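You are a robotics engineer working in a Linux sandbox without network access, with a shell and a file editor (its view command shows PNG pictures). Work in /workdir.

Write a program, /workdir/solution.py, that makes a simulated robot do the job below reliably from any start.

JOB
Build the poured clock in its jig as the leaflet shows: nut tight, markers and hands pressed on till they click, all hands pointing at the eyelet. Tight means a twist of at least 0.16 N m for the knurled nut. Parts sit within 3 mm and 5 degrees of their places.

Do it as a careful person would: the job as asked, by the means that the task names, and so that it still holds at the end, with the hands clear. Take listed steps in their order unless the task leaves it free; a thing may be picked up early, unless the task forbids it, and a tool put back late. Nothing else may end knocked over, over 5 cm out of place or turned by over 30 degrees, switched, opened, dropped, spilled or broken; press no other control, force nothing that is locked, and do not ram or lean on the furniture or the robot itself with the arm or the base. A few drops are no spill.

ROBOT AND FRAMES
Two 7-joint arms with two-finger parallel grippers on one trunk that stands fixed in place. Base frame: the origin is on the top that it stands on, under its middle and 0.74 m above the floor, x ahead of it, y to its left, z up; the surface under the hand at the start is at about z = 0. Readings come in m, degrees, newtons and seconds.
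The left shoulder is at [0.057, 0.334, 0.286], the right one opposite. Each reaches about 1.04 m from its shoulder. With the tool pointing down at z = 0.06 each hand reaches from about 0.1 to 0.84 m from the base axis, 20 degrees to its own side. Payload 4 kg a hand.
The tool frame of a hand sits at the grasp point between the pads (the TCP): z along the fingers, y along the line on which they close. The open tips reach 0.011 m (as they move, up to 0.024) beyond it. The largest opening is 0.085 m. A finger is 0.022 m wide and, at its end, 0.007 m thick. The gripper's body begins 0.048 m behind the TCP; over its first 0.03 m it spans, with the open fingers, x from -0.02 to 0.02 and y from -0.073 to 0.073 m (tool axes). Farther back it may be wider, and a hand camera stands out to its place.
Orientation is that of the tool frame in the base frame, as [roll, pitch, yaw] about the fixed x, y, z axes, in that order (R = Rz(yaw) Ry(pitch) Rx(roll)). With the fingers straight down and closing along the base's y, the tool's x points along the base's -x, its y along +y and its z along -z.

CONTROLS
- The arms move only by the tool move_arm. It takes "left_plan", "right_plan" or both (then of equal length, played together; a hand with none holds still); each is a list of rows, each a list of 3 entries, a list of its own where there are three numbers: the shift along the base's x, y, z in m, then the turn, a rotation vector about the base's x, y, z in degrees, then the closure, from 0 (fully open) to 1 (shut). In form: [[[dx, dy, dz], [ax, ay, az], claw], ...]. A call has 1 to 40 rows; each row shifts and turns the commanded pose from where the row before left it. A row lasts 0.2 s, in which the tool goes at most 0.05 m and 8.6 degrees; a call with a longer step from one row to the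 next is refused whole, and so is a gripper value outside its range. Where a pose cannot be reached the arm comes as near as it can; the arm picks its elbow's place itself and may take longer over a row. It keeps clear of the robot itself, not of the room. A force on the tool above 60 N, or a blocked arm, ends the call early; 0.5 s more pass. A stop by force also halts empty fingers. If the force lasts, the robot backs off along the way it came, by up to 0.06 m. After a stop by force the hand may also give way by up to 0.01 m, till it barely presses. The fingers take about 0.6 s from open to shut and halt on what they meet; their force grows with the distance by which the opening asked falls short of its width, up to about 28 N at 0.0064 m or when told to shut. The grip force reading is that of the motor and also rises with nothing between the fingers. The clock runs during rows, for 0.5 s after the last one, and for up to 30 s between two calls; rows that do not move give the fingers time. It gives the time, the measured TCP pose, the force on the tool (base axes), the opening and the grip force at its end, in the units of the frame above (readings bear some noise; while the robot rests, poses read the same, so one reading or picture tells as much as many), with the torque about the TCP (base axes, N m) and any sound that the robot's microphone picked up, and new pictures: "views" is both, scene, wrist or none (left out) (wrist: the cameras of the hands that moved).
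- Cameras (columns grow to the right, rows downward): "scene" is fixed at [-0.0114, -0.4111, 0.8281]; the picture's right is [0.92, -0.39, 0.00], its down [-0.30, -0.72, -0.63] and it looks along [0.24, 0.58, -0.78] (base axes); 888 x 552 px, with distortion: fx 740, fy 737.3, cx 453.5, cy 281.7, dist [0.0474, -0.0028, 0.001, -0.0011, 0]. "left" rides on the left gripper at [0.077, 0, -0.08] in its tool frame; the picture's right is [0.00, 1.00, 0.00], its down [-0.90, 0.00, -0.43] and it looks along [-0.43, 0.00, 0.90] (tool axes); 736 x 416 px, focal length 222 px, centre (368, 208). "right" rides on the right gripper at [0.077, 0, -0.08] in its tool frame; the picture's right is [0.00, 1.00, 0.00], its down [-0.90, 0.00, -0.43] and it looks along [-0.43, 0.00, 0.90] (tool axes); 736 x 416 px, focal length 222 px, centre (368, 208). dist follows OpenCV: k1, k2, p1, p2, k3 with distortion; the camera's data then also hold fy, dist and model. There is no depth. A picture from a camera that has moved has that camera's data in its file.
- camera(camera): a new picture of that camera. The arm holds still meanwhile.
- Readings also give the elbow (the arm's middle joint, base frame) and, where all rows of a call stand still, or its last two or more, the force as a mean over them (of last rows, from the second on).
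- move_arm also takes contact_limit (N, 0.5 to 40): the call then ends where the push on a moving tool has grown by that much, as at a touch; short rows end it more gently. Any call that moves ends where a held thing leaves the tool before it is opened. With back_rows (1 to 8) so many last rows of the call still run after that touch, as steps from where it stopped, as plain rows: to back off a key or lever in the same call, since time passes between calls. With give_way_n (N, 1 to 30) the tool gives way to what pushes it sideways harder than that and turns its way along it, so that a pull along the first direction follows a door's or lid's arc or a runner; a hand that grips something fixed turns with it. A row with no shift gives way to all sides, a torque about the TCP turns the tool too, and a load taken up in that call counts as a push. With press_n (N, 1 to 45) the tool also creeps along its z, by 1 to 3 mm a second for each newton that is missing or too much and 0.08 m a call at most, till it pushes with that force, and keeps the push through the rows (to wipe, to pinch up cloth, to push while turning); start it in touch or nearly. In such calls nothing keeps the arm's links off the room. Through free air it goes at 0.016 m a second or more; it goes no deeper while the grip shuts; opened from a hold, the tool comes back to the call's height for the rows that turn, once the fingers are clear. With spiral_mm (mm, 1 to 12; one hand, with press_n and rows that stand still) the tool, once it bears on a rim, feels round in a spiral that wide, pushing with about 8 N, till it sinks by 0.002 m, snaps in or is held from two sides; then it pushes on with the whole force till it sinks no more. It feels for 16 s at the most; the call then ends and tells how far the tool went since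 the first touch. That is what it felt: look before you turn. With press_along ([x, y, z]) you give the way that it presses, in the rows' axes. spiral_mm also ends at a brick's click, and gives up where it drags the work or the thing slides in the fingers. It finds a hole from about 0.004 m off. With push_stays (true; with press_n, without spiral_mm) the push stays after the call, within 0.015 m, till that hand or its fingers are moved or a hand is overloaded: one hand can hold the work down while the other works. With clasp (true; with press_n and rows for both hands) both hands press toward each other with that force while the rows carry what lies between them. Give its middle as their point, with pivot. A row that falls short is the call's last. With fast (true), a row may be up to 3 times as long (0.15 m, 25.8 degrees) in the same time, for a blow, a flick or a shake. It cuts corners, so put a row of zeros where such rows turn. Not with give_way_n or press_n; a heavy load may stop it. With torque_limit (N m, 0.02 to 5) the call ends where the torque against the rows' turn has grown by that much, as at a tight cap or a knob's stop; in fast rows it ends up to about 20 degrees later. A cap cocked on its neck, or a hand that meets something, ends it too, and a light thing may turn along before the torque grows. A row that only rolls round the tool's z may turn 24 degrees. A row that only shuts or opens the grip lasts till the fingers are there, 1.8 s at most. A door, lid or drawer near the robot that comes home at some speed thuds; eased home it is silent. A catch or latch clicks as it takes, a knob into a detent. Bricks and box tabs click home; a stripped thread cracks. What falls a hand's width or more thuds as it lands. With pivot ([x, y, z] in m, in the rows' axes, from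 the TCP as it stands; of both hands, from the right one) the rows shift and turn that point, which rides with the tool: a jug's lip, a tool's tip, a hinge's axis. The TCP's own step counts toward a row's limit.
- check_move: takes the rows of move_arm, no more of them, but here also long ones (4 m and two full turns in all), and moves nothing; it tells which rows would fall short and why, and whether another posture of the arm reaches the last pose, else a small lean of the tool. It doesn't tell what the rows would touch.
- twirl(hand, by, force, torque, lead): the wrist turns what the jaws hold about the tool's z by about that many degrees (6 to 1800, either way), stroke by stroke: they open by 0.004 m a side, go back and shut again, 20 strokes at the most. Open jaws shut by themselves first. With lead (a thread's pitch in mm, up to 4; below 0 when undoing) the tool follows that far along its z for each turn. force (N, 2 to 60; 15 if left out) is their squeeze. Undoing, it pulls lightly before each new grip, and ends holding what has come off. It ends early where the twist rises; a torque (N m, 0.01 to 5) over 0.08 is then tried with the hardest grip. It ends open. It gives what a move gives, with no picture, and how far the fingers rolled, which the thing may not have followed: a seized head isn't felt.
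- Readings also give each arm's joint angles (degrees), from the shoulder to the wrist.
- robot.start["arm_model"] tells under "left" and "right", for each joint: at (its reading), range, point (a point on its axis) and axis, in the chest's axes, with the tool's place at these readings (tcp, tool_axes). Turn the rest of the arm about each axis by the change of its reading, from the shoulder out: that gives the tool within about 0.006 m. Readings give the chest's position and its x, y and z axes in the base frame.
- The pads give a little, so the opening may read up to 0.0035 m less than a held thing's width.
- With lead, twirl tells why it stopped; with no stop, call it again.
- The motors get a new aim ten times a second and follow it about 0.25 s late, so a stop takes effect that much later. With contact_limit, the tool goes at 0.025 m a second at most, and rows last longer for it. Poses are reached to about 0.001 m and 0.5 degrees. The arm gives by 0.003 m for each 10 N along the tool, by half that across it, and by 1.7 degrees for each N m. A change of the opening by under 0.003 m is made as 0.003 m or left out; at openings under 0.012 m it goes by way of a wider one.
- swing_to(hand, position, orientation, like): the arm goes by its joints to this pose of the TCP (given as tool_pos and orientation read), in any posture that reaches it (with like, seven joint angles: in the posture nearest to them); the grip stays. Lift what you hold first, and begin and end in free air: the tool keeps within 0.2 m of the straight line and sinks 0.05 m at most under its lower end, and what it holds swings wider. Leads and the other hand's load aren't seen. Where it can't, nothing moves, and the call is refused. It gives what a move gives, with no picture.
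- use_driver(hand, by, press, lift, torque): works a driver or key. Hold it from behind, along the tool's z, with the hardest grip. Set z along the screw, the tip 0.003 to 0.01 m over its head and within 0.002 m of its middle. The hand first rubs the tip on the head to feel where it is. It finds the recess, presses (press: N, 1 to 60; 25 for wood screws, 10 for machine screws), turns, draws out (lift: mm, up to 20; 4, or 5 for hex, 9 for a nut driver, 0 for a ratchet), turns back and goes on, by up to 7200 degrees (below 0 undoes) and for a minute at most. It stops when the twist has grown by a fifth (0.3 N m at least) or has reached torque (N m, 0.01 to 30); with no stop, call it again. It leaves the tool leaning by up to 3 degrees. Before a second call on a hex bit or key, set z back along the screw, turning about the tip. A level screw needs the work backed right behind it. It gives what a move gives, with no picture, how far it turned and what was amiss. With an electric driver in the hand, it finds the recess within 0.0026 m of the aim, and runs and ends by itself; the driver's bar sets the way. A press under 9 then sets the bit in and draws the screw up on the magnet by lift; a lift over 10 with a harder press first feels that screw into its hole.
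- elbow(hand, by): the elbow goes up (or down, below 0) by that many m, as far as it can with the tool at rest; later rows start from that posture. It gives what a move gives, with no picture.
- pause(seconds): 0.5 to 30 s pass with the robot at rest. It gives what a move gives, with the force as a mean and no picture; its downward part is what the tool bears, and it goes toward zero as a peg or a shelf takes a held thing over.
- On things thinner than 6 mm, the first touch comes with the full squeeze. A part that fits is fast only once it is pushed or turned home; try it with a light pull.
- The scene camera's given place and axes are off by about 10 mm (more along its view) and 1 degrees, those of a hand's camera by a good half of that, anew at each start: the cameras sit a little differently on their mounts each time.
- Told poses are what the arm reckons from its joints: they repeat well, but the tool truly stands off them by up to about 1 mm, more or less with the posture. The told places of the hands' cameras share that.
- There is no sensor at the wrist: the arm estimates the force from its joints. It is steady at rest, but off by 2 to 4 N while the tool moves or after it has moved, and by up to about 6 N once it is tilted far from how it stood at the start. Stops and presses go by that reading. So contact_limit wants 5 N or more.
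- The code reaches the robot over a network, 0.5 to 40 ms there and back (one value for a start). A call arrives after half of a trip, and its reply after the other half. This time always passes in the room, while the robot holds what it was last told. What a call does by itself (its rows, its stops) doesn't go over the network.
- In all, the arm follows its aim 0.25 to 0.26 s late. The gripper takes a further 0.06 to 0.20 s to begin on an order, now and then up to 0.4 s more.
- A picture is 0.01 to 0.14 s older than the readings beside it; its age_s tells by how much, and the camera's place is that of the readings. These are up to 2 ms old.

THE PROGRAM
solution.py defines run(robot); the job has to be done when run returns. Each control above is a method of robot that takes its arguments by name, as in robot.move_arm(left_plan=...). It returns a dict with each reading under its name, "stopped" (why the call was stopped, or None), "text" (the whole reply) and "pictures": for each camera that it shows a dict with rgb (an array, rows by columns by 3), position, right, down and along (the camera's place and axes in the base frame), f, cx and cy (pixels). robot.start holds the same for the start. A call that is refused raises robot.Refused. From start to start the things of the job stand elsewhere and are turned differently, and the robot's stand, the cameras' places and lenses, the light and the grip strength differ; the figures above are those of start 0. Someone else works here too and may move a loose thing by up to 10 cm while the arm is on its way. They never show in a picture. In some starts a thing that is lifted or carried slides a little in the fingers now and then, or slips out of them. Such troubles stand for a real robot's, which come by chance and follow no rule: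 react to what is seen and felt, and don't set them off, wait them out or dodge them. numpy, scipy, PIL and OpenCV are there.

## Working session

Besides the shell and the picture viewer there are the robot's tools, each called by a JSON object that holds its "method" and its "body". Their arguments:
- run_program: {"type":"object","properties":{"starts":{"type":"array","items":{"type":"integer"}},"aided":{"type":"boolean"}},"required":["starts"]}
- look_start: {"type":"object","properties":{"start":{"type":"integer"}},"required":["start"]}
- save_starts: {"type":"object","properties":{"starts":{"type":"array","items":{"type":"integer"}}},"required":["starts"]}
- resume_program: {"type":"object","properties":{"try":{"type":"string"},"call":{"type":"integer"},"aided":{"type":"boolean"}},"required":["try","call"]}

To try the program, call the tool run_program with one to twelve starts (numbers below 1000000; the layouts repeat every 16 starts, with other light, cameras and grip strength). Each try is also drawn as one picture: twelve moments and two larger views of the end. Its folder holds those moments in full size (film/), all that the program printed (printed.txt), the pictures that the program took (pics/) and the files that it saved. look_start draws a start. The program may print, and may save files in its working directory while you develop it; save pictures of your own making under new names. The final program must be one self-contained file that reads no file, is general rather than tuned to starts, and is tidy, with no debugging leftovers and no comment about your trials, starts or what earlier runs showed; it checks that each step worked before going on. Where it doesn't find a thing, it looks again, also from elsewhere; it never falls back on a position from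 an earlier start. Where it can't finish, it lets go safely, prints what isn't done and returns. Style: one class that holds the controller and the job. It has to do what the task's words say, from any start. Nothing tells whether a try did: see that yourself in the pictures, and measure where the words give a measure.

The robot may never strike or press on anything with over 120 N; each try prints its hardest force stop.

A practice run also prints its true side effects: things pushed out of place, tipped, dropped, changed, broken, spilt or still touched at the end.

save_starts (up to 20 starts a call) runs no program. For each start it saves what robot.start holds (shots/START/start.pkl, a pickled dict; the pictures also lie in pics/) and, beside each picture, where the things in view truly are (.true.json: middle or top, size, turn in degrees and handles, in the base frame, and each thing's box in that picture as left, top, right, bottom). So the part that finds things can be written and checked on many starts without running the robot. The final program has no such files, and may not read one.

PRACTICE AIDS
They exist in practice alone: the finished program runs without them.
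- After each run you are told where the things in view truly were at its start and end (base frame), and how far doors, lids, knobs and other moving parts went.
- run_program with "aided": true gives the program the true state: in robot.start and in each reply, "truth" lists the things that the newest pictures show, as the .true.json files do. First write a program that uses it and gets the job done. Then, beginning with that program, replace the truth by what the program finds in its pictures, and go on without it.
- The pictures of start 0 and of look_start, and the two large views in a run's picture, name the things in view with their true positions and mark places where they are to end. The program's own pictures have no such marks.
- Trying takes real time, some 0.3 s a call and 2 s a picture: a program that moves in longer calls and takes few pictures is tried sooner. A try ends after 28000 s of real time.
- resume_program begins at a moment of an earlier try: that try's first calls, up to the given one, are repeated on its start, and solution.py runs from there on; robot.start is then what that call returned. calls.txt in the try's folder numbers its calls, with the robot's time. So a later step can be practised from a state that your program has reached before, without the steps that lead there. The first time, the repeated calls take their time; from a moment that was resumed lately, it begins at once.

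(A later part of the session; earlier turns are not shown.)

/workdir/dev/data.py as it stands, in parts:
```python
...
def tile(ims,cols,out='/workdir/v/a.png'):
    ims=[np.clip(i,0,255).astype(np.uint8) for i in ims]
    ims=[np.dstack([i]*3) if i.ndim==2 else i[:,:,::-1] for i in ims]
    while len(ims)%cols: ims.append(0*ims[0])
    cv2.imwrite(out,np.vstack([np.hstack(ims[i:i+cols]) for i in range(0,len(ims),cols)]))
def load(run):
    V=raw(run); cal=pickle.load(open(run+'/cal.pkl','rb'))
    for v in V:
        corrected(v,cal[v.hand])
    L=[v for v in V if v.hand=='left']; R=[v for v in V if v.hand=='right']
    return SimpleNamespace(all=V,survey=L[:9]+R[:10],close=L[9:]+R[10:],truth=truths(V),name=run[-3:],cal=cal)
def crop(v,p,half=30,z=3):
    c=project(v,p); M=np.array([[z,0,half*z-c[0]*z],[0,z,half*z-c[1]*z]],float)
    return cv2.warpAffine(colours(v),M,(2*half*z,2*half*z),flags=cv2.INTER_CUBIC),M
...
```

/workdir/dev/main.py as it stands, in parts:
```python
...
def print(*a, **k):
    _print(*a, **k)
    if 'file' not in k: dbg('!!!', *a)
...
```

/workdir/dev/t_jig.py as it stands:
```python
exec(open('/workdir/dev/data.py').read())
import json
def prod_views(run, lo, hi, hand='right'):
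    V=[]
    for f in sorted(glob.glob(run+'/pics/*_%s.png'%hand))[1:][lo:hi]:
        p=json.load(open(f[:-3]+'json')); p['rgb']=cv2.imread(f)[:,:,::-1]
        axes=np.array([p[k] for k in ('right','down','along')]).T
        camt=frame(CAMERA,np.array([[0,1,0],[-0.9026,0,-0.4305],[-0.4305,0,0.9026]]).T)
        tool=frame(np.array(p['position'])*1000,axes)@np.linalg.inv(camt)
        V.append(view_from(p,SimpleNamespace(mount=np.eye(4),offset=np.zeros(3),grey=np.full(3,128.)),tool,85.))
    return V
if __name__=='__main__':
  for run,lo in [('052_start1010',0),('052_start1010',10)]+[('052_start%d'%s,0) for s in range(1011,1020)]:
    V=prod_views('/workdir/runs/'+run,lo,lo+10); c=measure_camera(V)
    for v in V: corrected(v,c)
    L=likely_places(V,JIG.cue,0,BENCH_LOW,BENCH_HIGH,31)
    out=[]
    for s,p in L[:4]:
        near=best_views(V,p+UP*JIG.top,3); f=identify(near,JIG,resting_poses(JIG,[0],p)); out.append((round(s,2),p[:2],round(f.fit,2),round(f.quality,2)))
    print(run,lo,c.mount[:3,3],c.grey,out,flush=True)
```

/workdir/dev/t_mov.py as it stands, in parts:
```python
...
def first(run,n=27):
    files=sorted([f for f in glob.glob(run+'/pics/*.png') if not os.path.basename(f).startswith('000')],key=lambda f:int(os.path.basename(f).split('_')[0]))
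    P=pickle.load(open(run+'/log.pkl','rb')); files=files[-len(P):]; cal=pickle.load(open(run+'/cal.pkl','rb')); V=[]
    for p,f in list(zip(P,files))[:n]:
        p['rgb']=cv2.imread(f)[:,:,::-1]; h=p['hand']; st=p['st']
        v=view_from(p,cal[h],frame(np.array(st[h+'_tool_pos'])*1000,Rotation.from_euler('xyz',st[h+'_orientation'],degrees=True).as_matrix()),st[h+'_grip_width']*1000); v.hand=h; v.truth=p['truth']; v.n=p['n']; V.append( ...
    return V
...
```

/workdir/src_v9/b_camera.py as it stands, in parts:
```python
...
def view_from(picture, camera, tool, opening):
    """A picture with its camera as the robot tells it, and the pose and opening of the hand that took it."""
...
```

```bash
cd /workdir && python - <<'EOF'
__name__='x'
exec(open('/workdir/dev/t_jig.py').read())
run='/workdir/runs/057_start1022'
cams=[int(l.split()[0]) for l in open(run+'/calls.txt') if 'camera' in l]
files=[f for f in sorted(glob.glob(run+'/pics/*.png'),key=lambda f:int(os.path.basename(f).split('_')[0])) if not os.path.basename(f).startswith('000')]
print(len(cams),len(files))
ims=[]
for n,f in zip(cams,files):
    if n in (117,120,127,133,136,139,142,145,153,156,159,162,165,172,175):
        p=json.load(open(f[:-3]+'json')); p['rgb']=cv2.imread(f)[:,:,::-1]
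        v=view_from(p,SimpleNamespace(mount=np.eye(4),offset=np.zeros(3),grey=np.full(3,128.)),np.eye(4),85.)
        c=np.array([433,-200,18.]) if n==120 else np.array([265,-50,62.])
        im=np.ascontiguousarray(np.clip(crop(v,c,60,2.5 if 0 else 3)[0]*1.25,0,255).astype(np.uint8)); cv2.putText(im,str(n),(5,25),0,.9,(255,0,255),2); ims.append(im)
        print(n,np.round(np.array(p['position'])*1000),end='; ')
tile(ims,5)
EOF
```

```text
218 218
117 [340. -48. 196.]; 120 [ 508. -198.  178.]; 127 [340. -48. 195.]; 133 [305.  17. 219.]; 136 [337. -76. 219.]; 139 [ 250. -124.  219.]; 142 [188. -46. 219.]; 145 [186. -48. 207.]; 153 [188. -47. 220.]; 156 [ 250. -124.  220.]; 159 [337. -77. 219.]; 162 [305.  17. 219.]; 165 [330. -10. 207.]; 172 [327. 340. 250.]; 175 [328.  88. 250.]; 
```

View /workdir/v/a.png

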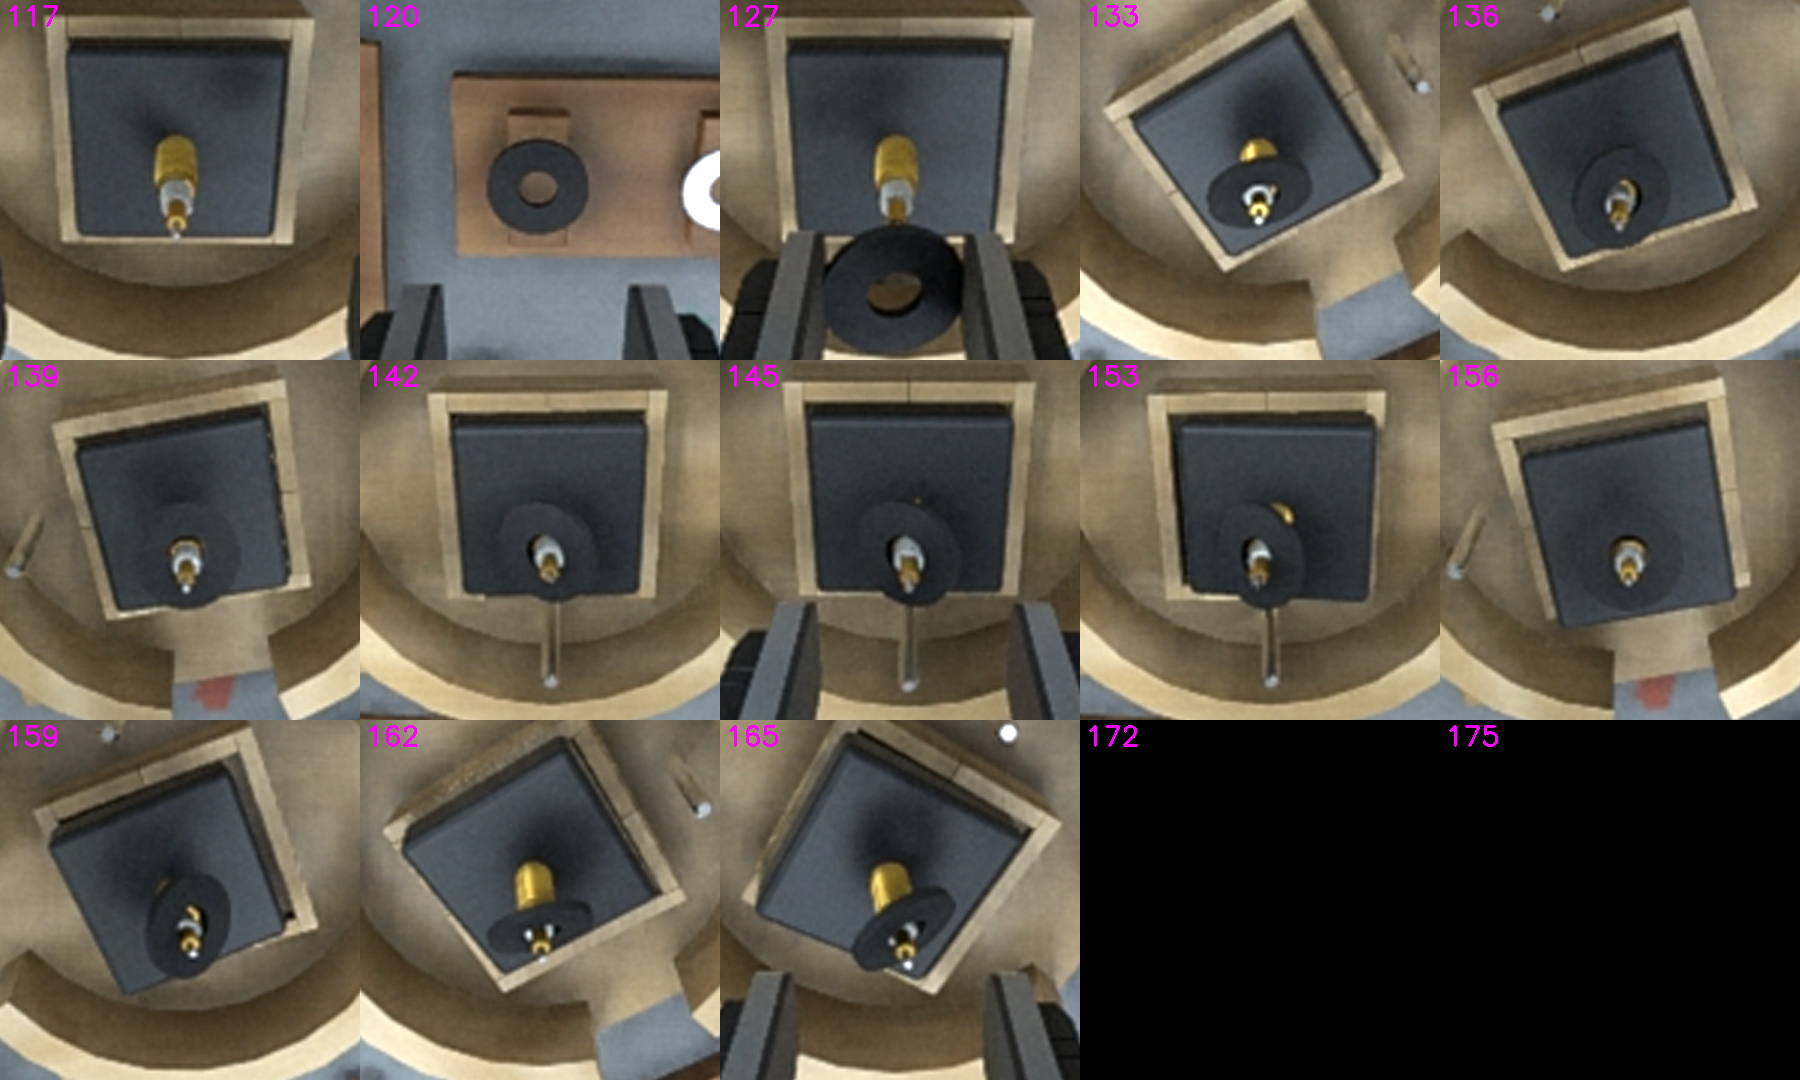

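```bash
cd /workdir; grep -n "def " src/f_robot.py | head -120; cat mk.sh
```

```text
26:    def __init__(self, robot):
43:    def pose(self, hand):
48:    def width(self, hand):
51:    def plans(self, paths):
57:    def follow(self, paths, **options):
71:    def move(self, hand, goal, step=20.0, **options):
74:    def set_grip(self, hand, opening):
78:    def reachable(self, paths):
82:    def spins(self, hand, goal):
90:    def route(self, hand, goal, spin):
102:    def low_route(self, hand, goal, spin):
122:    def travel(self, hand, goal, beyond=None):
134:    def swing(self, hand, goal):
150:    def arrive(self, hand):
159:    def grips(self, hand, width, tolerance):
163:    def holds(self, hand):
166:    def option(self, hand, pose, lift, opening, room=None, cost=0.0, **facts):
177:    def go_over_best(self, options, alone=True):
196:    def parked(self, hand):
199:    def park(self, hand):
204:    def feel_down(self, hand, goal, limit=6.0):
209:    def back_off(self, hand, by=60.0):
216:    def look(self, hand):
221:    def survey(self, hand):
232:    def look_round(self, place, hands=HANDS, height=140.0):
236:        def options(hand, heading):
253:    def calibrate(self, hand, views):
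261:    def take_bearings(self):
291:    def take_stock(self, views):
306:    def room(self, thing=None, ahead=False, clutter=LOW_CLUTTER):
317:    def seek(self, part, near=None):
328:        def trust(thing):
332:        def sightings(views, low, high, count):
338:        def close_look(place):
355:    def check_shaft(self, part):
365:    def forget(self, thing):
368:    def confirm(self, thing, view):
381:    def load_seen(self, hand, view):
392:    def grasps(self, thing, able=HANDS, ahead=False):
397:        def extra(hand, use, pose):
406:    def pick(self, thing, able=HANDS):
445:    def release(self, hand):
454:    def set_down(self, hand):
460:        def bother(spot):
479:    def hand_over(self, giver):
502:    def fetch(self, part, place=np.zeros(3)):
517:    def free_hands(self):
532:    def attempt(self, step, *arguments):
549:    def line_up(self, hand, place, turns, above):
561:    def slip_on(self, hand, goal, first, slack):
581:    def feel_top(self, hand, part, pose):
588:    def is_seated(self, hand, part, seat):
597:    def leave_seated(self, hand):
605:    def clear_round_jig(self):
607:        def hindered(thing):
614:    def mount_movement(self):
619:    def mount_washer(self, part):
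626:    def carry_face(self, hold, poses, **options):
629:    def reach_round_face(self, face, seat):
654:    def mount_face(self):
690:    def roll(self, hand, angle, step, **options):
695:    def stroke(self, hand, grip, step, sink=False, **options):
715:    def tighten_nut(self):
740:    def push(self, hand, pose, force):
745:    def press_home(self, hand, goal):
761:    def mount_marker(self, hour):
766:    def mount_hand(self, part):
771:    def point_hand(self, part):
789:    def steps(self):
799:    def run(self):
#!/bin/bash
# dev build; ./mk.sh final -> production; ./mk.sh FILE -> dev build plus an experiment file
cd /workdir
if [ "$1" = final ]; then cat src/*.py > solution.py; printf '\n\ndef run(robot):\n    ClockBuilder(robot).run()\n' >> solution.py
else cat src/*.py dev/main.py $1 dev/harness.py > solution.py; fi
python -m py_compile solution.py && wc -l solution.py
```

```bash
cd /workdir; cat src/a_head.py
```

```text
"""Builds the poured clock in its jig. Lengths are in mm and angles in degrees throughout."""
from contextlib import suppress
from functools import lru_cache
from types import SimpleNamespace

import cv2
import numpy as np
from scipy import ndimage
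from scipy.optimize import differential_evolution, least_squares
from scipy.spatial.transform import Rotation

HANDS = ("left", "right")
SIDE = {"left": 1, "right": -1}
OTHER = {"left": "right", "right": "left"}
UP = np.array([0.0, 0.0, 1.0])
FULL_OPENING = 85.0
CAMERA = np.array([77.0, 0.0, -80.0])
TRAVEL_Z = 135.0
BENCH_LOW, BENCH_HIGH, BENCH_CELL = np.array([-60.0, -620.0]), np.array([660.0, 560.0]), 2.0
LOW_CLUTTER, TALL_CLUTTER = 18.0, 46.0
LEAFLET_SLOPE = 0.58
SURE, CERTAIN = 0.3, 0.4


# ---------------------------------------------------------------- geometry

def rot(axis, angle):
    cos, sin = np.cos(np.radians(angle)), np.sin(np.radians(angle))
    return np.array({"x": [[1, 0, 0], [0, cos, -sin], [0, sin, cos]], "y": [[cos, 0, sin], [0, 1, 0], [-sin, 0, cos]],
                     "z": [[cos, -sin, 0], [sin, cos, 0], [0, 0, 1]]}[axis])


def frame(position, axes=np.eye(3)):
    pose = np.eye(4)
    pose[:3, :3], pose[:3, 3] = axes, position
    return pose


def shifted(pose, by):
    return frame(pose[:3, 3] + by, pose[:3, :3])


def at_height(pose, z):
    return shifted(pose, UP * (z - pose[2, 3]))


def turned(pose, angle):
    return frame(pose[:3, 3], rot("z", angle) @ pose[:3, :3])


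def backed(pose, by):
    return shifted(pose, -by * pose[:3, 2])


def askew(pose, angle=11.0):
    return pose[2, 2] < np.cos(np.radians(angle))


def apply(pose, points):
    return np.asarray(points, float) @ pose[:3, :3].T + pose[:3, 3]


def unit(vectors):
    return vectors / (np.linalg.norm(vectors, axis=-1, keepdims=True) + 1e-12)


def wrap(angle, period=360.0):
    return (angle + period / 2) % period - period / 2


def bearing(vector):
    return np.degrees(np.arctan2(vector[1], vector[0]))


def toward(angle):
    return np.array([np.cos(np.radians(angle)), np.sin(np.radians(angle)), 0.0])


def apart(a, b):
    """Distance between two places, seen from above."""
    return float(np.hypot(a[0] - b[0], a[1] - b[1]))


def tool_axes(heading, lean=0.0):
    """Fingers down, the camera looking along the heading; a lean points the fingers that way too."""
    return rot("z", heading) @ rot("y", -lean) @ np.diag([-1.0, 1.0, -1.0])


def fingertip(opening):
    """How far the tips reach beyond the TCP."""
    return 10.8 + 0.955 * (np.sqrt(57.12 ** 2 - (opening / 2 - 4.9) ** 2) - 43.0)


def grip_pose(point, heading, width, lean=0.0, inset=11.0):
    """The tool pose whose pads end level with the point; their far edge lies inset beyond it."""
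    axes = tool_axes(heading, lean)
    return frame(point + inset * toward(heading) - axes @ [-11, 0, fingertip(width)], axes)


def arm_from(model, chest):
    """The arm as a shoulder, an elbow and a wrist, from the robot's own description."""
    points, axes = np.array(model["point"]) * 1000, np.array(model["axis"])

    def span(first, last, along):
        return abs((last - first) @ axes[along])

    chain, signs = np.eye(3), []
    for name, axis, angle in zip("zyzyzyz", axes, model["at"]):
        signs.append(np.sign(chain[:, "xyz".index(name)] @ axis))
        chain = chain @ rot(name, signs[-1] * angle)
    return SimpleNamespace(shoulder=chest + [*points[0, :2], points[1, 2]], upper=span(points[1], points[3], 2),
                           fore=span(points[3], points[5], 4),
                           hand=span(points[5], np.array(model["tcp"]) * 1000, 6), signs=np.array(signs),
                           flange=chain.T @ np.array(model["tool_axes"]).T, limits=np.array(model["range"]))


def wrist_of(arm, pose):
    """Where the wrist lies from the shoulder."""
    return pose[:3, 3] - arm.hand * pose[:3, 2] - arm.shoulder


def within_reach(arm, pose, nearest=0.0):
    """The pose, shifted level till the wrist is neither nearer the shoulder than that nor stretched out."""
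    wrist = wrist_of(arm, pose)
    radius = np.hypot(*wrist[:2])
    farthest = np.sqrt(max(0, (0.97 * (arm.upper + arm.fore)) ** 2 - wrist[2] ** 2))
    return shifted(pose, unit(wrist * [1, 1, 0]) * (min(max(radius, nearest), farthest) - radius))


def postures(arm, pose):
    """The joint angles that reach a pose, each with a cost that grows near limits and singularities."""
    reach = wrist_of(arm, pose)
    distance = np.linalg.norm(reach)
    bend = (distance ** 2 - arm.upper ** 2 - arm.fore ** 2) / (2 * arm.upper * arm.fore)
    if not np.cos(np.radians(arm.limits[3, 1] - 2)) < bend < np.cos(np.radians(26)):
        return []
    elbow = np.degrees(np.arccos(bend))
    opening = np.degrees(np.arctan2(arm.fore * np.sin(np.radians(elbow)), arm.upper + arm.fore * bend))
    upright = rot("z", bearing(reach)) @ rot("y", np.degrees(np.arccos(reach[2] / distance)) - opening)
    swivels = np.repeat([0, 25, -25, 50, -50], 2)
    upper = Rotation.from_rotvec(np.outer(swivels, unit(reach)), degrees=True).as_matrix() @ upright
    wrist = (upper @ rot("y", elbow)).transpose(0, 2, 1) @ pose[:3, :3] @ arm.flange.T
    first, second = (np.degrees([np.arctan2(m[:, 1, 2], m[:, 0, 2]), np.arccos(np.clip(m[:, 2, 2], -1, 1)),
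                                 np.arctan2(m[:, 2, 1], -m[:, 2, 0])]).T for m in (upper, wrist))
    second[1::2] = second[1::2] * [1, -1, 1] + [180, 0, 180]
    joints = wrap(arm.signs * np.c_[first, np.full(len(first), elbow), second])
    margins = np.minimum(joints - arm.limits[:, 0], arm.limits[:, 1] - joints)
    costs = (2 * (np.maximum(0, 1 - margins / [40, 20, 40, 8, 50, 20, 70]) ** 2).sum(1) + (swivels / 60) ** 2
             + 2 * np.maximum(0, 1 - abs(joints[:, 5]) / 30) + (joints[:, 4] / 150) ** 2 + max(0, 45 - elbow) / 8)
    return [(costs[i], joints[i]) for i in np.argsort(costs) if margins[i].min() > 2]


def heading_of(pose):
    return bearing(pose[:3, 1]) - 90


def roll_pitch_yaw(pose):
    yaw = bearing(pose[:3, 0])
    rest = rot("z", -yaw) @ pose[:3, :3]
    return [float(angle) for angle in (bearing(rest[1, 1:] * [1, -1]), bearing(rest[::2, 0] * [1, -1]), yaw)]


def blend(start, goal, share):
    turn = Rotation.from_matrix(goal[:3, :3] @ start[:3, :3].T).as_rotvec()
    return frame(start[:3, 3] + share * (goal[:3, 3] - start[:3, 3]),
                 Rotation.from_rotvec(share * turn).as_matrix() @ start[:3, :3])


def between(start, goal, step, spin=None, least=1):
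    """Evenly spaced poses after start up to goal; spin says how far to turn about the vertical."""
    if spin is None:
        spin = wrap(heading_of(goal) - heading_of(start))
    unspun = turned(goal, -spin)
    tilt = np.degrees(Rotation.from_matrix(unspun[:3, :3] @ start[:3, :3].T).magnitude())
    distance = np.linalg.norm(goal[:3, 3] - start[:3, 3])
    count = int(np.ceil(max(least, distance / step - 1e-6, np.hypot(spin, tilt) / 8 - 1e-6)))
    return [turned(blend(start, unspun, n / count), spin * n / count) for n in range(1, count + 1)]
```

```bash
cd /workdir; sed -n 1,460p src/f_robot.py
```

```text
# ---------------------------------------------------------------- the robot and its job

CRADLE_OPENING = 50.0
TRIES = 12
STROKE = 150.0
NUT_TWIST, FIRM_TWIST = 0.245, 0.095  # N m: that ends a stroke, and that a firm nut still holds at rest
WEAK_SQUEEZE = 30.0  # N
STIFFNESS = 2.1  # of an arm along its tool, in N per mm
PARKING = {"left": (330, 480, 260), "right": (380, -480, 260)}
SURVEY = {  # the camera's place, then the tool's heading and lean
    "left": [(330, 340, 250, 45, 0), (330, 90, 250, 15, 0), (300, -50, 220, 90, 20), (300, 130, 250, 100, -20),
             (260, 0, 250, 170, 0), (400, 130, 220, 180, -15), (330, 230, 250, 180, 15), (300, 60, 230, 235, 0),
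             (350, 340, 250, 250, 0)],
    "right": [(330, -270, 250, -40, 0), (330, -20, 250, -15, 0), (300, -50, 220, -90, 20), (320, -320, 250, -100, 0),
              (330, -400, 250, -180, 0), (400, -130, 220, -180, -15), (240, -190, 260, -170, 15),
              (240, 40, 250, -180, 0), (300, -100, 240, -235, -20), (320, -370, 250, -250, 0)]}
KIT = [(FACE, 1), (MOVEMENT, 1), (NUT, 1), (RUBBER, 1), (STEEL, 1), (HOUR_HAND, 1), (MINUTE_HAND, 1), (SECOND_HAND, 1),
       (LARGE, 4), (SMALL, 8)]


class ClockBuilder:
    """Finds the kit with the hands' cameras and builds the clock. A mishap raises RuntimeError and is tried again."""

    def __init__(self, robot):
        self.robot = robot
        self.state = robot.start
        self.mishaps = (RuntimeError, ValueError, robot.Refused)
        chest = np.array(robot.start["chest position"]) * 1000
        self.arms = {hand: arm_from(robot.start["arm_model"][hand], chest) for hand in HANDS}
        self.cameras = {hand: SimpleNamespace(mount=np.eye(4), offset=np.zeros(3), grey=np.full(3, 128.0))
                        for hand in HANDS}
        self.aim = {hand: self.pose(hand) for hand in HANDS}
        self.opening = {hand: FULL_OPENING for hand in HANDS}
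        self.load = {hand: None for hand in HANDS}
        self.clicked = False
        self.loose, self.built, self.lost, self.failed = [], [], [], []
        self.jig = self.anchor = self.clock = self.clutter = self.leaflet = self.rack_heading = None

    # ------------------------------------------------------------ moving

    def pose(self, hand):
        """The measured tool pose, in the frame that both arms share."""
        position = np.array(self.state[hand + "_tool_pos"]) * 1000 - self.cameras[hand].offset
        return frame(position, Rotation.from_euler("xyz", self.state[hand + "_orientation"], degrees=True).as_matrix())

    def width(self, hand):
        return self.state[hand + "_grip_width"] * 1000

    def plans(self, paths):
        return {hand + "_plan": [[((b[:3, 3] - a[:3, 3]) / 1000).tolist(),
                                  Rotation.from_matrix(b[:3, :3] @ a[:3, :3].T).as_rotvec(degrees=True).tolist(),
                                  1 - self.opening[hand] / FULL_OPENING]
                                 for a, b in zip([self.aim[hand]] + poses, poses)] for hand, poses in paths.items()}

    def follow(self, paths, **options):
        """Takes the hands through their poses, a row each; tells whether they got to the end."""
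        for first in range(0, max(map(len, paths.values())), 40):
            pieces = {hand: poses[first:first + 40] for hand, poses in paths.items()}
            self.state = self.robot.move_arm(**self.plans(pieces), **options)
            self.clicked |= any(line.startswith("heard") and "snap" in line for line in self.state["text"].split("\n"))
            halted = self.state["stopped"] or any(np.linalg.norm((self.pose(hand) - piece[-1])[:3, 3]) > 25
                                                  for hand, piece in pieces.items())
            for hand, piece in pieces.items():
                self.aim[hand] = self.pose(hand) if halted or "press_n" in options else piece[-1]
            if halted:
                return False
        return True

    def move(self, hand, goal, step=20.0, **options):
        return self.follow({hand: between(self.aim[hand], goal, step)}, **options)

    def set_grip(self, hand, opening):
        self.opening[hand] = opening
        self.follow({hand: [self.aim[hand]]})

    def reachable(self, paths):
        sparse = {hand: poses[::-int(np.ceil(len(poses) / 40))][::-1] for hand, poses in paths.items()}
        return "fall short" not in self.robot.check_move(**self.plans(sparse))["text"]

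    def spins(self, hand, goal):
        """Both ways to turn to the goal's heading, first the one that leaves the wrist most room."""
        arm, start = self.arms[hand], self.aim[hand]
        first, last = (bearing(wrist_of(arm, pose)) for pose in (start, goal))
        short = wrap(heading_of(goal) - heading_of(start))
        roll = self.state[hand + "_joint angles"][6] * arm.signs[6] + wrap(last - first)
        return sorted((short, short - np.copysign(360, short)), key=lambda spin: abs(roll - spin) + 0.3 * abs(spin))

    def route(self, hand, goal, spin):
        """Up, across and down to the goal, keeping the wrist out of the dead zone round the shoulder."""
        arm, start = self.arms[hand], self.aim[hand]
        if apart(start[:3, 3], goal[:3, 3]) < 12 and abs(spin) < 20:
            return between(start, goal, 30, spin) + [goal]
        first, last = (within_reach(arm, at_height(pose, max(pose[2, 3], TRAVEL_Z))) for pose in (start, goal))
        nearest = min(np.hypot(*wrist_of(arm, pose)[:2]) for pose in (first, last))
        path = between(start, first, 40, least=0)
        for pose in between(first, last, 36, spin):
            path += between((path or [start])[-1], within_reach(arm, pose, nearest), 48, least=0)
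        return path + between(last, goal, 30, least=0) + [goal]

    def low_route(self, hand, goal, spin):
        """A way that keeps the load just clear of what stands on the bench, bowed round what is tall."""
        arm, start, load = self.arms[hand], self.aim[hand], self.load[hand]
        points = np.vstack([hand_points(round(load.width))]
                           + [apply(load.grip, body.rims[:, :3]) for body in load.part.solids])
        floor = np.maximum(ndimage.maximum_filter(self.room(clutter=TALL_CLUTTER)[..., 0], 15), 10) + 12
        nearest = min(np.hypot(*wrist_of(arm, pose)[:2]) for pose in (start, goal))
        straight = [start] + between(start, goal, 20, spin)
        aside = np.outer(np.sin(np.linspace(0, np.pi, len(straight))), np.cross(UP, goal[:3, 3] - start[:3, 3]))
        ways = []
        for bow in (0, -0.15, 0.15, -0.3, 0.3):
            poses = [within_reach(arm, shifted(pose, bow * by), nearest) for pose, by in zip(straight, aside)]
            levels = ndimage.maximum_filter1d([pose[2, 3] + max(look_up(floor, places) - places[:, 2])
                                               for pose in poses for places in [apply(pose, points)]], 3)
            ways.append((levels.mean() + 15 * abs(bow), list(map(at_height, poses, levels))))
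        path = []
        for pose in min(ways, key=lambda way: way[0])[1] + [goal]:
            path += between((path or [start])[-1], pose, 28, least=0)
        return path + [goal]

    def travel(self, hand, goal, beyond=None):
        """Goes to a pose in free air if a way there, and on to the pose beyond, is in reach. Loads are kept low."""
        low = self.load[hand] and max(self.aim[hand][2, 2], goal[2, 2]) < -0.8
        for spin in self.spins(hand, goal):
            for route in (self.low_route, self.route) if low else (self.route,):
                path = route(hand, goal, spin)
                if self.reachable({hand: path + ([] if beyond is None else between(goal, beyond, 30))}):
                    arrived = self.follow({hand: path})
                    self.arrive(hand)
                    return arrived
        return False

    def swing(self, hand, goal):
        """Goes to a pose by the joints, for when the present posture has no way there."""
        start, high = (within_reach(self.arms[hand], at_height(pose, max(pose[2, 3], 220)), 300)
                       for pose in (self.aim[hand], goal))
        self.move(hand, start, 40)
        told = (high[:3, 3] + self.cameras[hand].offset) / 1000
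        for _, joints in postures(self.arms[hand], high)[:3]:
            try:
                self.state = self.robot.swing_to(hand=hand, position=told.tolist(), orientation=roll_pitch_yaw(high),
                                                 like=joints.tolist())
            except self.robot.Refused:
                continue
            self.aim[hand] = self.pose(hand)
            return True
        return False

    def arrive(self, hand):
        """After a move in free air: trims the aim toward where the tool is, and checks the hand's load."""
        gap = self.pose(hand)[:3, 3] - self.aim[hand][:3, 3]
        self.aim[hand] = self.pose(hand) if np.linalg.norm(gap) > 3 else blend(self.aim[hand], self.pose(hand), 0.4)
        if self.load[hand] and not self.holds(hand):
            raise RuntimeError(f"the {self.load[hand].part.name} left the fingers")
        if self.state["stopped"]:
            raise RuntimeError(f"the {hand} arm was stopped on its way")

    def grips(self, hand, width, tolerance):
        """Whether the fingers have halted on something about that wide."""
        return max(0.4 * width, width - tolerance) < self.width(hand) < width + tolerance

    def holds(self, hand):
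        return self.grips(hand, self.load[hand].width, 2.8)

    def option(self, hand, pose, lift, opening, room=None, cost=0.0, **facts):
        """A pose to work at, the pose to come from, and a cost for posture, crowding and the way there."""
        hover = shifted(pose, lift * UP) if self.load[hand] else backed(pose, lift)
        found = postures(self.arms[hand], pose)
        cost += found[0][0] if found else np.inf
        cost += max(0, 155 - np.hypot(*wrist_of(self.arms[OTHER[hand]], pose)[:2])) / 5
        if found and room is not None:
            cost += crowding(room, pose, opening)
        cost += abs(wrap(heading_of(pose) - heading_of(self.aim[hand]))) / 300 + self.parked(hand)
        return SimpleNamespace(hand=hand, pose=pose, hover=hover, opening=opening, cost=cost, **facts)

    def go_over_best(self, options, alone=True):
        """Brings a hand over the cheapest option that it can work, and returns that option."""
        cheapest = min((option.cost for option in options), default=np.inf)
        options, order = [option for option in options if option.cost < cheapest + 8], []
        while options and len(order) < 12:
            best = min(options, key=lambda option: option.cost + sum(likeness(option, tried) for tried in order))
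            order.append(best)
            options = [option for option in options if option is not best]
        for by_joints in (False, True):
            for option in order[:3] if by_joints else order:
                if alone:
                    self.park(OTHER[option.hand])
                if not self.load[option.hand]:
                    self.opening[option.hand] = option.opening
                if (not by_joints or self.swing(option.hand, option.hover)) \
                        and self.travel(option.hand, option.hover, option.pose):
                    return option
        raise RuntimeError("a place is out of reach")

    def parked(self, hand):
        return apart(self.aim[hand][:3, 3], PARKING[hand]) < 20

    def park(self, hand):
        if not self.parked(hand):
            self.go_over_best([self.option(hand, frame(PARKING[hand], tool_axes(heading)), 0, FULL_OPENING)
                               for heading in range(0, 360, 30)], alone=False)

    def feel_down(self, hand, goal, limit=6.0):
        """Goes down to just past the goal, or till it meets that force; tells how far short it ends."""
        self.move(hand, shifted(goal, -limit / 3 * UP), 2.5, contact_limit=limit)
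        return float(self.pose(hand)[2, 3] - goal[2, 3])

    def back_off(self, hand, by=60.0):
        start = self.aim[hand]
        self.follow({hand: between(start, backed(start, 10), 5) + between(backed(start, 10), backed(start, by), 25)})
        self.arrive(hand)

    # ------------------------------------------------------------ looking

    def look(self, hand):
        picture = self.robot.camera(camera=hand)["pictures"][hand]
        camera = self.cameras[hand]
        return view_from(picture, camera, shifted(self.pose(hand), camera.offset), self.width(hand))

    def survey(self, hand):
        """Pictures of the hand's side of the bench from all round."""
        self.park(OTHER[hand])
        self.opening[hand] = FULL_OPENING
        views = []
        for *place, heading, lean in SURVEY[hand]:
            pose = frame(place, tool_axes(heading, lean)) @ frame(-CAMERA)
            if self.travel(hand, pose) or (self.swing(hand, pose) and self.travel(hand, pose)):
                views.append(self.look(hand))
        return views

    def look_round(self, place, hands=HANDS, height=140.0):
        """Pictures of a place from up to four sides, by the hand that has it easiest."""
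        room = self.room() if self.jig else None

        def options(hand, heading):
            poses = [(backed(frame(place * [1, 1, 0], tool_axes(heading + turn, lean)), height),
                      abs(turn) / 50 - lean / 15) for turn in (0, -20, 20) for lean in (0, -18, -35)]
            return [self.option(hand, pose, 0, FULL_OPENING, room, cost) for pose, cost in poses
                    if room is None or not blocks_sight(room, pose, place)]

        sides = {hand: [options(hand, bearing(self.arms[hand].shoulder - place) + turn)
                        for turn in (-120, -40, 40, 120)] for hand in hands}
        hand = min(hands, key=lambda hand: sum(min([8] + [option.cost for option in side]) for side in sides[hand]))
        roll = self.state[hand + "_joint angles"][6] * self.arms[hand].signs[6]
        views = []
        for side in sides[hand][::1 if roll > 0 else -1]:
            with suppress(RuntimeError):
                self.go_over_best(side)
                views.append(self.look(hand))
        return views

    def calibrate(self, hand, views):
        """Measures a hand's camera from its views, keeping what is known of the arm's offset."""
        offset = self.cameras[hand].offset
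        self.cameras[hand] = measure_camera(views)
        self.cameras[hand].offset = offset
        for view in views:
            corrected(view, self.cameras[hand])

    def take_bearings(self):
        """Measures both cameras, ties both arms to the jig and finds the kit."""
        views, jig, loose = [], None, (3, 3, 3, 0.01, 0.01, 5)
        for hand in ("right", "left"):
            seen = self.survey(hand)
            if jig is None:
                self.calibrate(hand, seen)
                sightings = search(seen, JIG, [0, 4], BENCH_LOW, BENCH_HIGH, [], 1, loose=loose)
                if not sightings:
                    raise RuntimeError("the jig was not found")
                jig = sightings[0]
            close = self.look_round(place_of(jig), [hand], 150)
            self.calibrate(hand, seen + close)
            found = identify(close, JIG, [at_height(jig.pose, level) for level in (0, 2, 4)], loose=loose)
            if hand == "right":
                ways = [at_height(turned(found.pose, turn), 0) for turn in (0, 180)]
                jig.pose = max(ways, key=lambda pose: share_of(close, "plain", apply(pose, [[EYELET, 0, 56]])))
            # The arms know their height over the top that they stand on, so an error in height is the camera's.
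            error, camera = place_of(found) - place_of(jig), self.cameras[hand]
            camera.offset += error * [1, 1, 0]
            camera.mount = shifted(camera.mount, error[2] * close[0].tool[:3, 2] @ close[0].told[:3, :3])
            self.aim[hand] = shifted(self.aim[hand], -error * [1, 1, 0])
            views += [corrected(view, camera) for view in seen + close]
        self.jig, self.anchor, self.clock = jig, jig, jig.pose
        self.built = [SimpleNamespace(part=JIG_BULK, pose=jig.pose), SimpleNamespace(part=ROBOT_BULK, pose=np.eye(4))]
        spots = np.vstack([camera.spots for camera in self.cameras.values()])
        tall = spots[(spots[:, 2] > 60) & (spots[:, 0] > place_of(jig)[0] + 100)]
        self.leaflet = np.median(tall[:, 0] - LEAFLET_SLOPE * tall[:, 2]) if len(tall) else BENCH_HIGH[0]
        self.take_stock(views)

    def take_stock(self, views):
        """Finds the loose parts, and maps what else stands on the bench."""
        self.loose = []
        for part, count in KIT:
            self.loose += search(views, part, part.rests, BENCH_LOW, (self.leaflet - 10, BENCH_HIGH[1]),
                                 self.built + self.loose, count)
        self.clutter = footprints(views) & (ndimage.maximum_filter(heights_of(
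            [thing for thing in self.loose if thing.part.kind in ("marker", "movement")]), 3) == 0)
        self.built += [SimpleNamespace(part=FACE_STAND, pose=at_height(thing.pose, 0))
                       for thing in self.loose if thing.part is FACE]
        racked = [place_of(thing) for thing in self.loose if thing.part.kind == "washer"]
        self.rack_heading = bearing(racked[0] - racked[1]) + 90 if len(racked) > 1 else 0.0
        self.built += [SimpleNamespace(part=WASHER_STAND, pose=frame(place * [1, 1, 0], rot("z", self.rack_heading)))
                       for place in racked]

    def room(self, thing=None, ahead=False, clutter=LOW_CLUTTER):
        """How high things stand round a loose thing; ahead counts the face as already in the jig."""
        others = [other for other in self.loose + self.built if other is not thing]
        if ahead:
            others.append(SimpleNamespace(part=FACE, pose=at_height(self.clock, FACE.seat)))
        heights = heights_of(others)
        if thing is None or on_the_table(thing.part, thing.pose)[2, 3] > thing.pose[2, 3] - 4:
            heights = np.maximum(heights, clutter * self.clutter)
        ahead_of_leaflet = BENCH_LOW[0] + BENCH_CELL * np.arange(len(heights)) - self.leaflet + 15
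        return with_margins(np.maximum(heights, ahead_of_leaflet[:, None] / LEAFLET_SLOPE).astype(np.float32))

    def seek(self, part, near=None):
        """Looks for a part that is not where it was: round its last place, then over the whole bench."""
        known, seen = self.loose + self.built, []
        levels = {0.0, *part.rests}
        if part is not FACE:
            levels |= {RACK_BASE, JIG_BASE, TRAY_TOP, *FACE.rests}
            levels |= {thing.pose[2, 3] + flat.top
                       for flat in (FACE, MOVEMENT) for thing in known if thing.part is flat}
        # The leaflet's drawings could pass for small parts, so those are sought only in front of it.
        far_end = BENCH_HIGH if part is MOVEMENT else np.array([self.leaflet - 10, BENCH_HIGH[1]])

        def trust(thing):
            failures = sum(apart(backed(pose, -24)[:3, 3], place_of(thing)) < 15 for pose in self.failed)
            return thing.quality - 0.06 * failures - (0 if near is None else apart(near, place_of(thing)) / 2500)

        def sightings(views, low, high, count):
            found = search(views, part, sorted(levels), low, high, known, count) if views else []
            if views and not any(trust(thing) > CERTAIN for thing in found):
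                found += rummage(views, part, low, high, known)
            return sorted(found, key=trust, reverse=True)

        def close_look(place):
            seen.extend(sightings(self.look_round(place), np.maximum(place[:2] - 130, BENCH_LOW),
                                  np.minimum(place[:2] + 130, far_end), 2))
            return any(trust(thing) > CERTAIN for thing in seen)

        if near is None or not close_look(near):
            if near is not None and part.kind == "washer" and apart(near, self.clock[:3, 3]) < 70:
                self.check_shaft(part)
            hints = sightings(self.survey("left") + self.survey("right"), BENCH_LOW, far_end, 3)
            if not any(close_look(place_of(hint)) for hint in hints[:4]):
                seen += hints
        if not seen:
            raise RuntimeError(f"no {part.name} was found")
        found = max(seen, key=trust)
        self.loose.append(settled(found) if part.kind in ("washer", "hand") else found)
        return self.loose[-1]

    def check_shaft(self, part):
        """A washer that was lost near the shaft may have fallen onto its seat; then there is no more to seek."""
        seat = at_height(self.clock, part.landing)
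        over = self.go_over_best([self.option(hand, grip_pose(seat[:3, 3], heading, part.width), 60, part.width + 9)
                                  for hand in HANDS for heading in range(0, 360, 30)])
        if self.is_seated(over.hand, part, seat):
            self.built.append(SimpleNamespace(part=part, pose=seat))
            self.lost.clear()
            raise RuntimeError(f"the {part.name} fell onto its seat")

    def forget(self, thing):
        self.loose = [other for other in self.loose if other is not thing]

    def confirm(self, thing, view):
        """The thing as a close view shows it, or None if it is not there as believed."""
        seen = identify([view], thing.part, [thing.pose], 7.5)
        if not as_expected(seen) or apart(place_of(seen), place_of(thing)) > 4:
            return None
        if thing.part.kind == "marker":
            views, levels = [view] + thing.views[:2], thing.part.rests if thing.views else [0.0]
            rival = identify(views, thing.part, resting_poses(thing.part, levels, place_of(seen)))
            differs = rival.pose[:3, 2] @ seen.pose[:3, 2] < 0.8 or abs(rival.pose[2, 3] - seen.pose[2, 3]) > 4
            if differs and rival.gain > refine(views, thing.part, seen.pose).gain + 3:
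                return None
        return seen

    def load_seen(self, hand, view):
        """The held part as the hand's camera shows it; it takes clear edges to believe that it slid far."""
        tool, load = self.pose(hand), self.load[hand]
        slides = np.arange(-8, 8.1, 0.5)
        turns = np.arange(-12, 13, 2) if load.part.kind == "hand" else [0]
        _, pose = max((best_shift([view], load.part, turned(tool @ load.grip, turn), np.outer(slides, tool[:3, 0]),
                                  1.2 * np.minimum(slides ** 2, 9)) for turn in turns), key=lambda item: item[0])
        return refine([view], load.part, pose, (0.7, 0.1, 0.01, 0.01, 0.01, 3), tool[:3, :3])

    # ------------------------------------------------------------ handling

    def grasps(self, thing, able=HANDS, ahead=False):
        """Every way for either hand to take a thing. It costs more if it went wrong before, or if it leaves the
        thing in a hand that is not able to mount it."""
        room, slack = self.room(thing, ahead), 20 if thing.part is MOVEMENT else 8

        def extra(hand, use, pose):
            detour = use != "move" and (OTHER[hand] if use == "pass" else hand) not in able
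            return 3 * detour + sum(4 * np.exp(-apart(backed(failed, -24)[:3, 3], backed(pose, -24)[:3, 3]) / 10)
                                    * (failed[:3, 1] @ pose[:3, 1]) ** 8 for failed in self.failed)

        return [self.option(hand, pose, 60, max(width, thing.part.width) + slack, room, cost + extra(hand, use, pose),
                            use=use, width=width)
                for use, cost, pose, width in grips_for(thing, self.rack_heading, len(self.failed)) for hand in HANDS]

    def pick(self, thing, able=HANDS):
        """Takes hold of a thing after a close look at it, and lifts it; returns the grasp."""
        doubted = None
        for _ in range(4):
            grasp = self.go_over_best(self.grasps(thing, able))
            seen = self.confirm(thing, self.look(grasp.hand))
            if seen or doubted and apart(place_of(doubted), place_of(thing)) < 4:
                break
            self.forget(thing)
            doubted, thing = thing, self.seek(thing.part, place_of(thing))
        else:
            raise RuntimeError(f"the {thing.part.name} is not where it was seen")
        hand, part, seen = grasp.hand, thing.part, seen or thing
        goal = seen.pose @ np.linalg.inv(thing.pose) @ grasp.pose
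        thing.pose = seen.pose
        self.forget(thing)
        self.failed.append(goal)
        self.lost.append((part, place_of(thing)))
        free = self.move(hand, backed(goal, 22), 5, contact_limit=10) and self.move(hand, goal, 4, contact_limit=6)
        if np.linalg.norm(self.pose(hand)[:3, 3] - goal[:3, 3]) > (4 if free else 2.5):
            raise RuntimeError(f"the fingers did not get down beside the {part.name}")
        if grasp.use == "pinch":
            self.move(hand, shifted(self.aim[hand], -2.5 * UP))
        elif not free:
            self.move(hand, backed(self.aim[hand], 0.6))
        grip = np.linalg.inv(self.pose(hand)) @ seen.pose
        grip[1, 3] -= apply(grip, UP * 7.5 if part.kind == "marker" else np.zeros(3))[1]
        self.set_grip(hand, part.width - 4 if part is RUBBER or grasp.use == "pinch" else 0)
        if not self.grips(hand, grasp.width, 2.5):
            self.set_grip(hand, grasp.opening)
            raise RuntimeError(f"the fingers missed the {part.name}")
        self.lost.pop()
        self.load[hand] = SimpleNamespace(part=part, grip=grip, width=max(self.width(hand), grasp.width),
                                          rest=thing.pose)
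        self.move(hand, shifted(self.aim[hand], 15 * UP), 5)
        self.arrive(hand)
        self.failed.pop()
        return grasp

    def release(self, hand):
        """Lets go and backs off; returns the part where it was left."""
        load = self.load[hand]
        left = SimpleNamespace(part=load.part, pose=self.pose(hand) @ load.grip, views=[])
        self.load[hand] = None
        self.set_grip(hand, load.width + 9)
        self.back_off(hand)
        return left

    def set_down(self, hand):
        """Puts the load on a free spot of the table that is easy to reach; returns it as a loose thing."""
        load, room = self.load[hand], self.room(ahead=True)
        free = ndimage.distance_transform_edt(room[..., 0] < 5) * BENCH_CELL
        needed = 20 + max(np.linalg.norm(body.corners, axis=1).max() for body in load.part.solids)

        def bother(spot):
```

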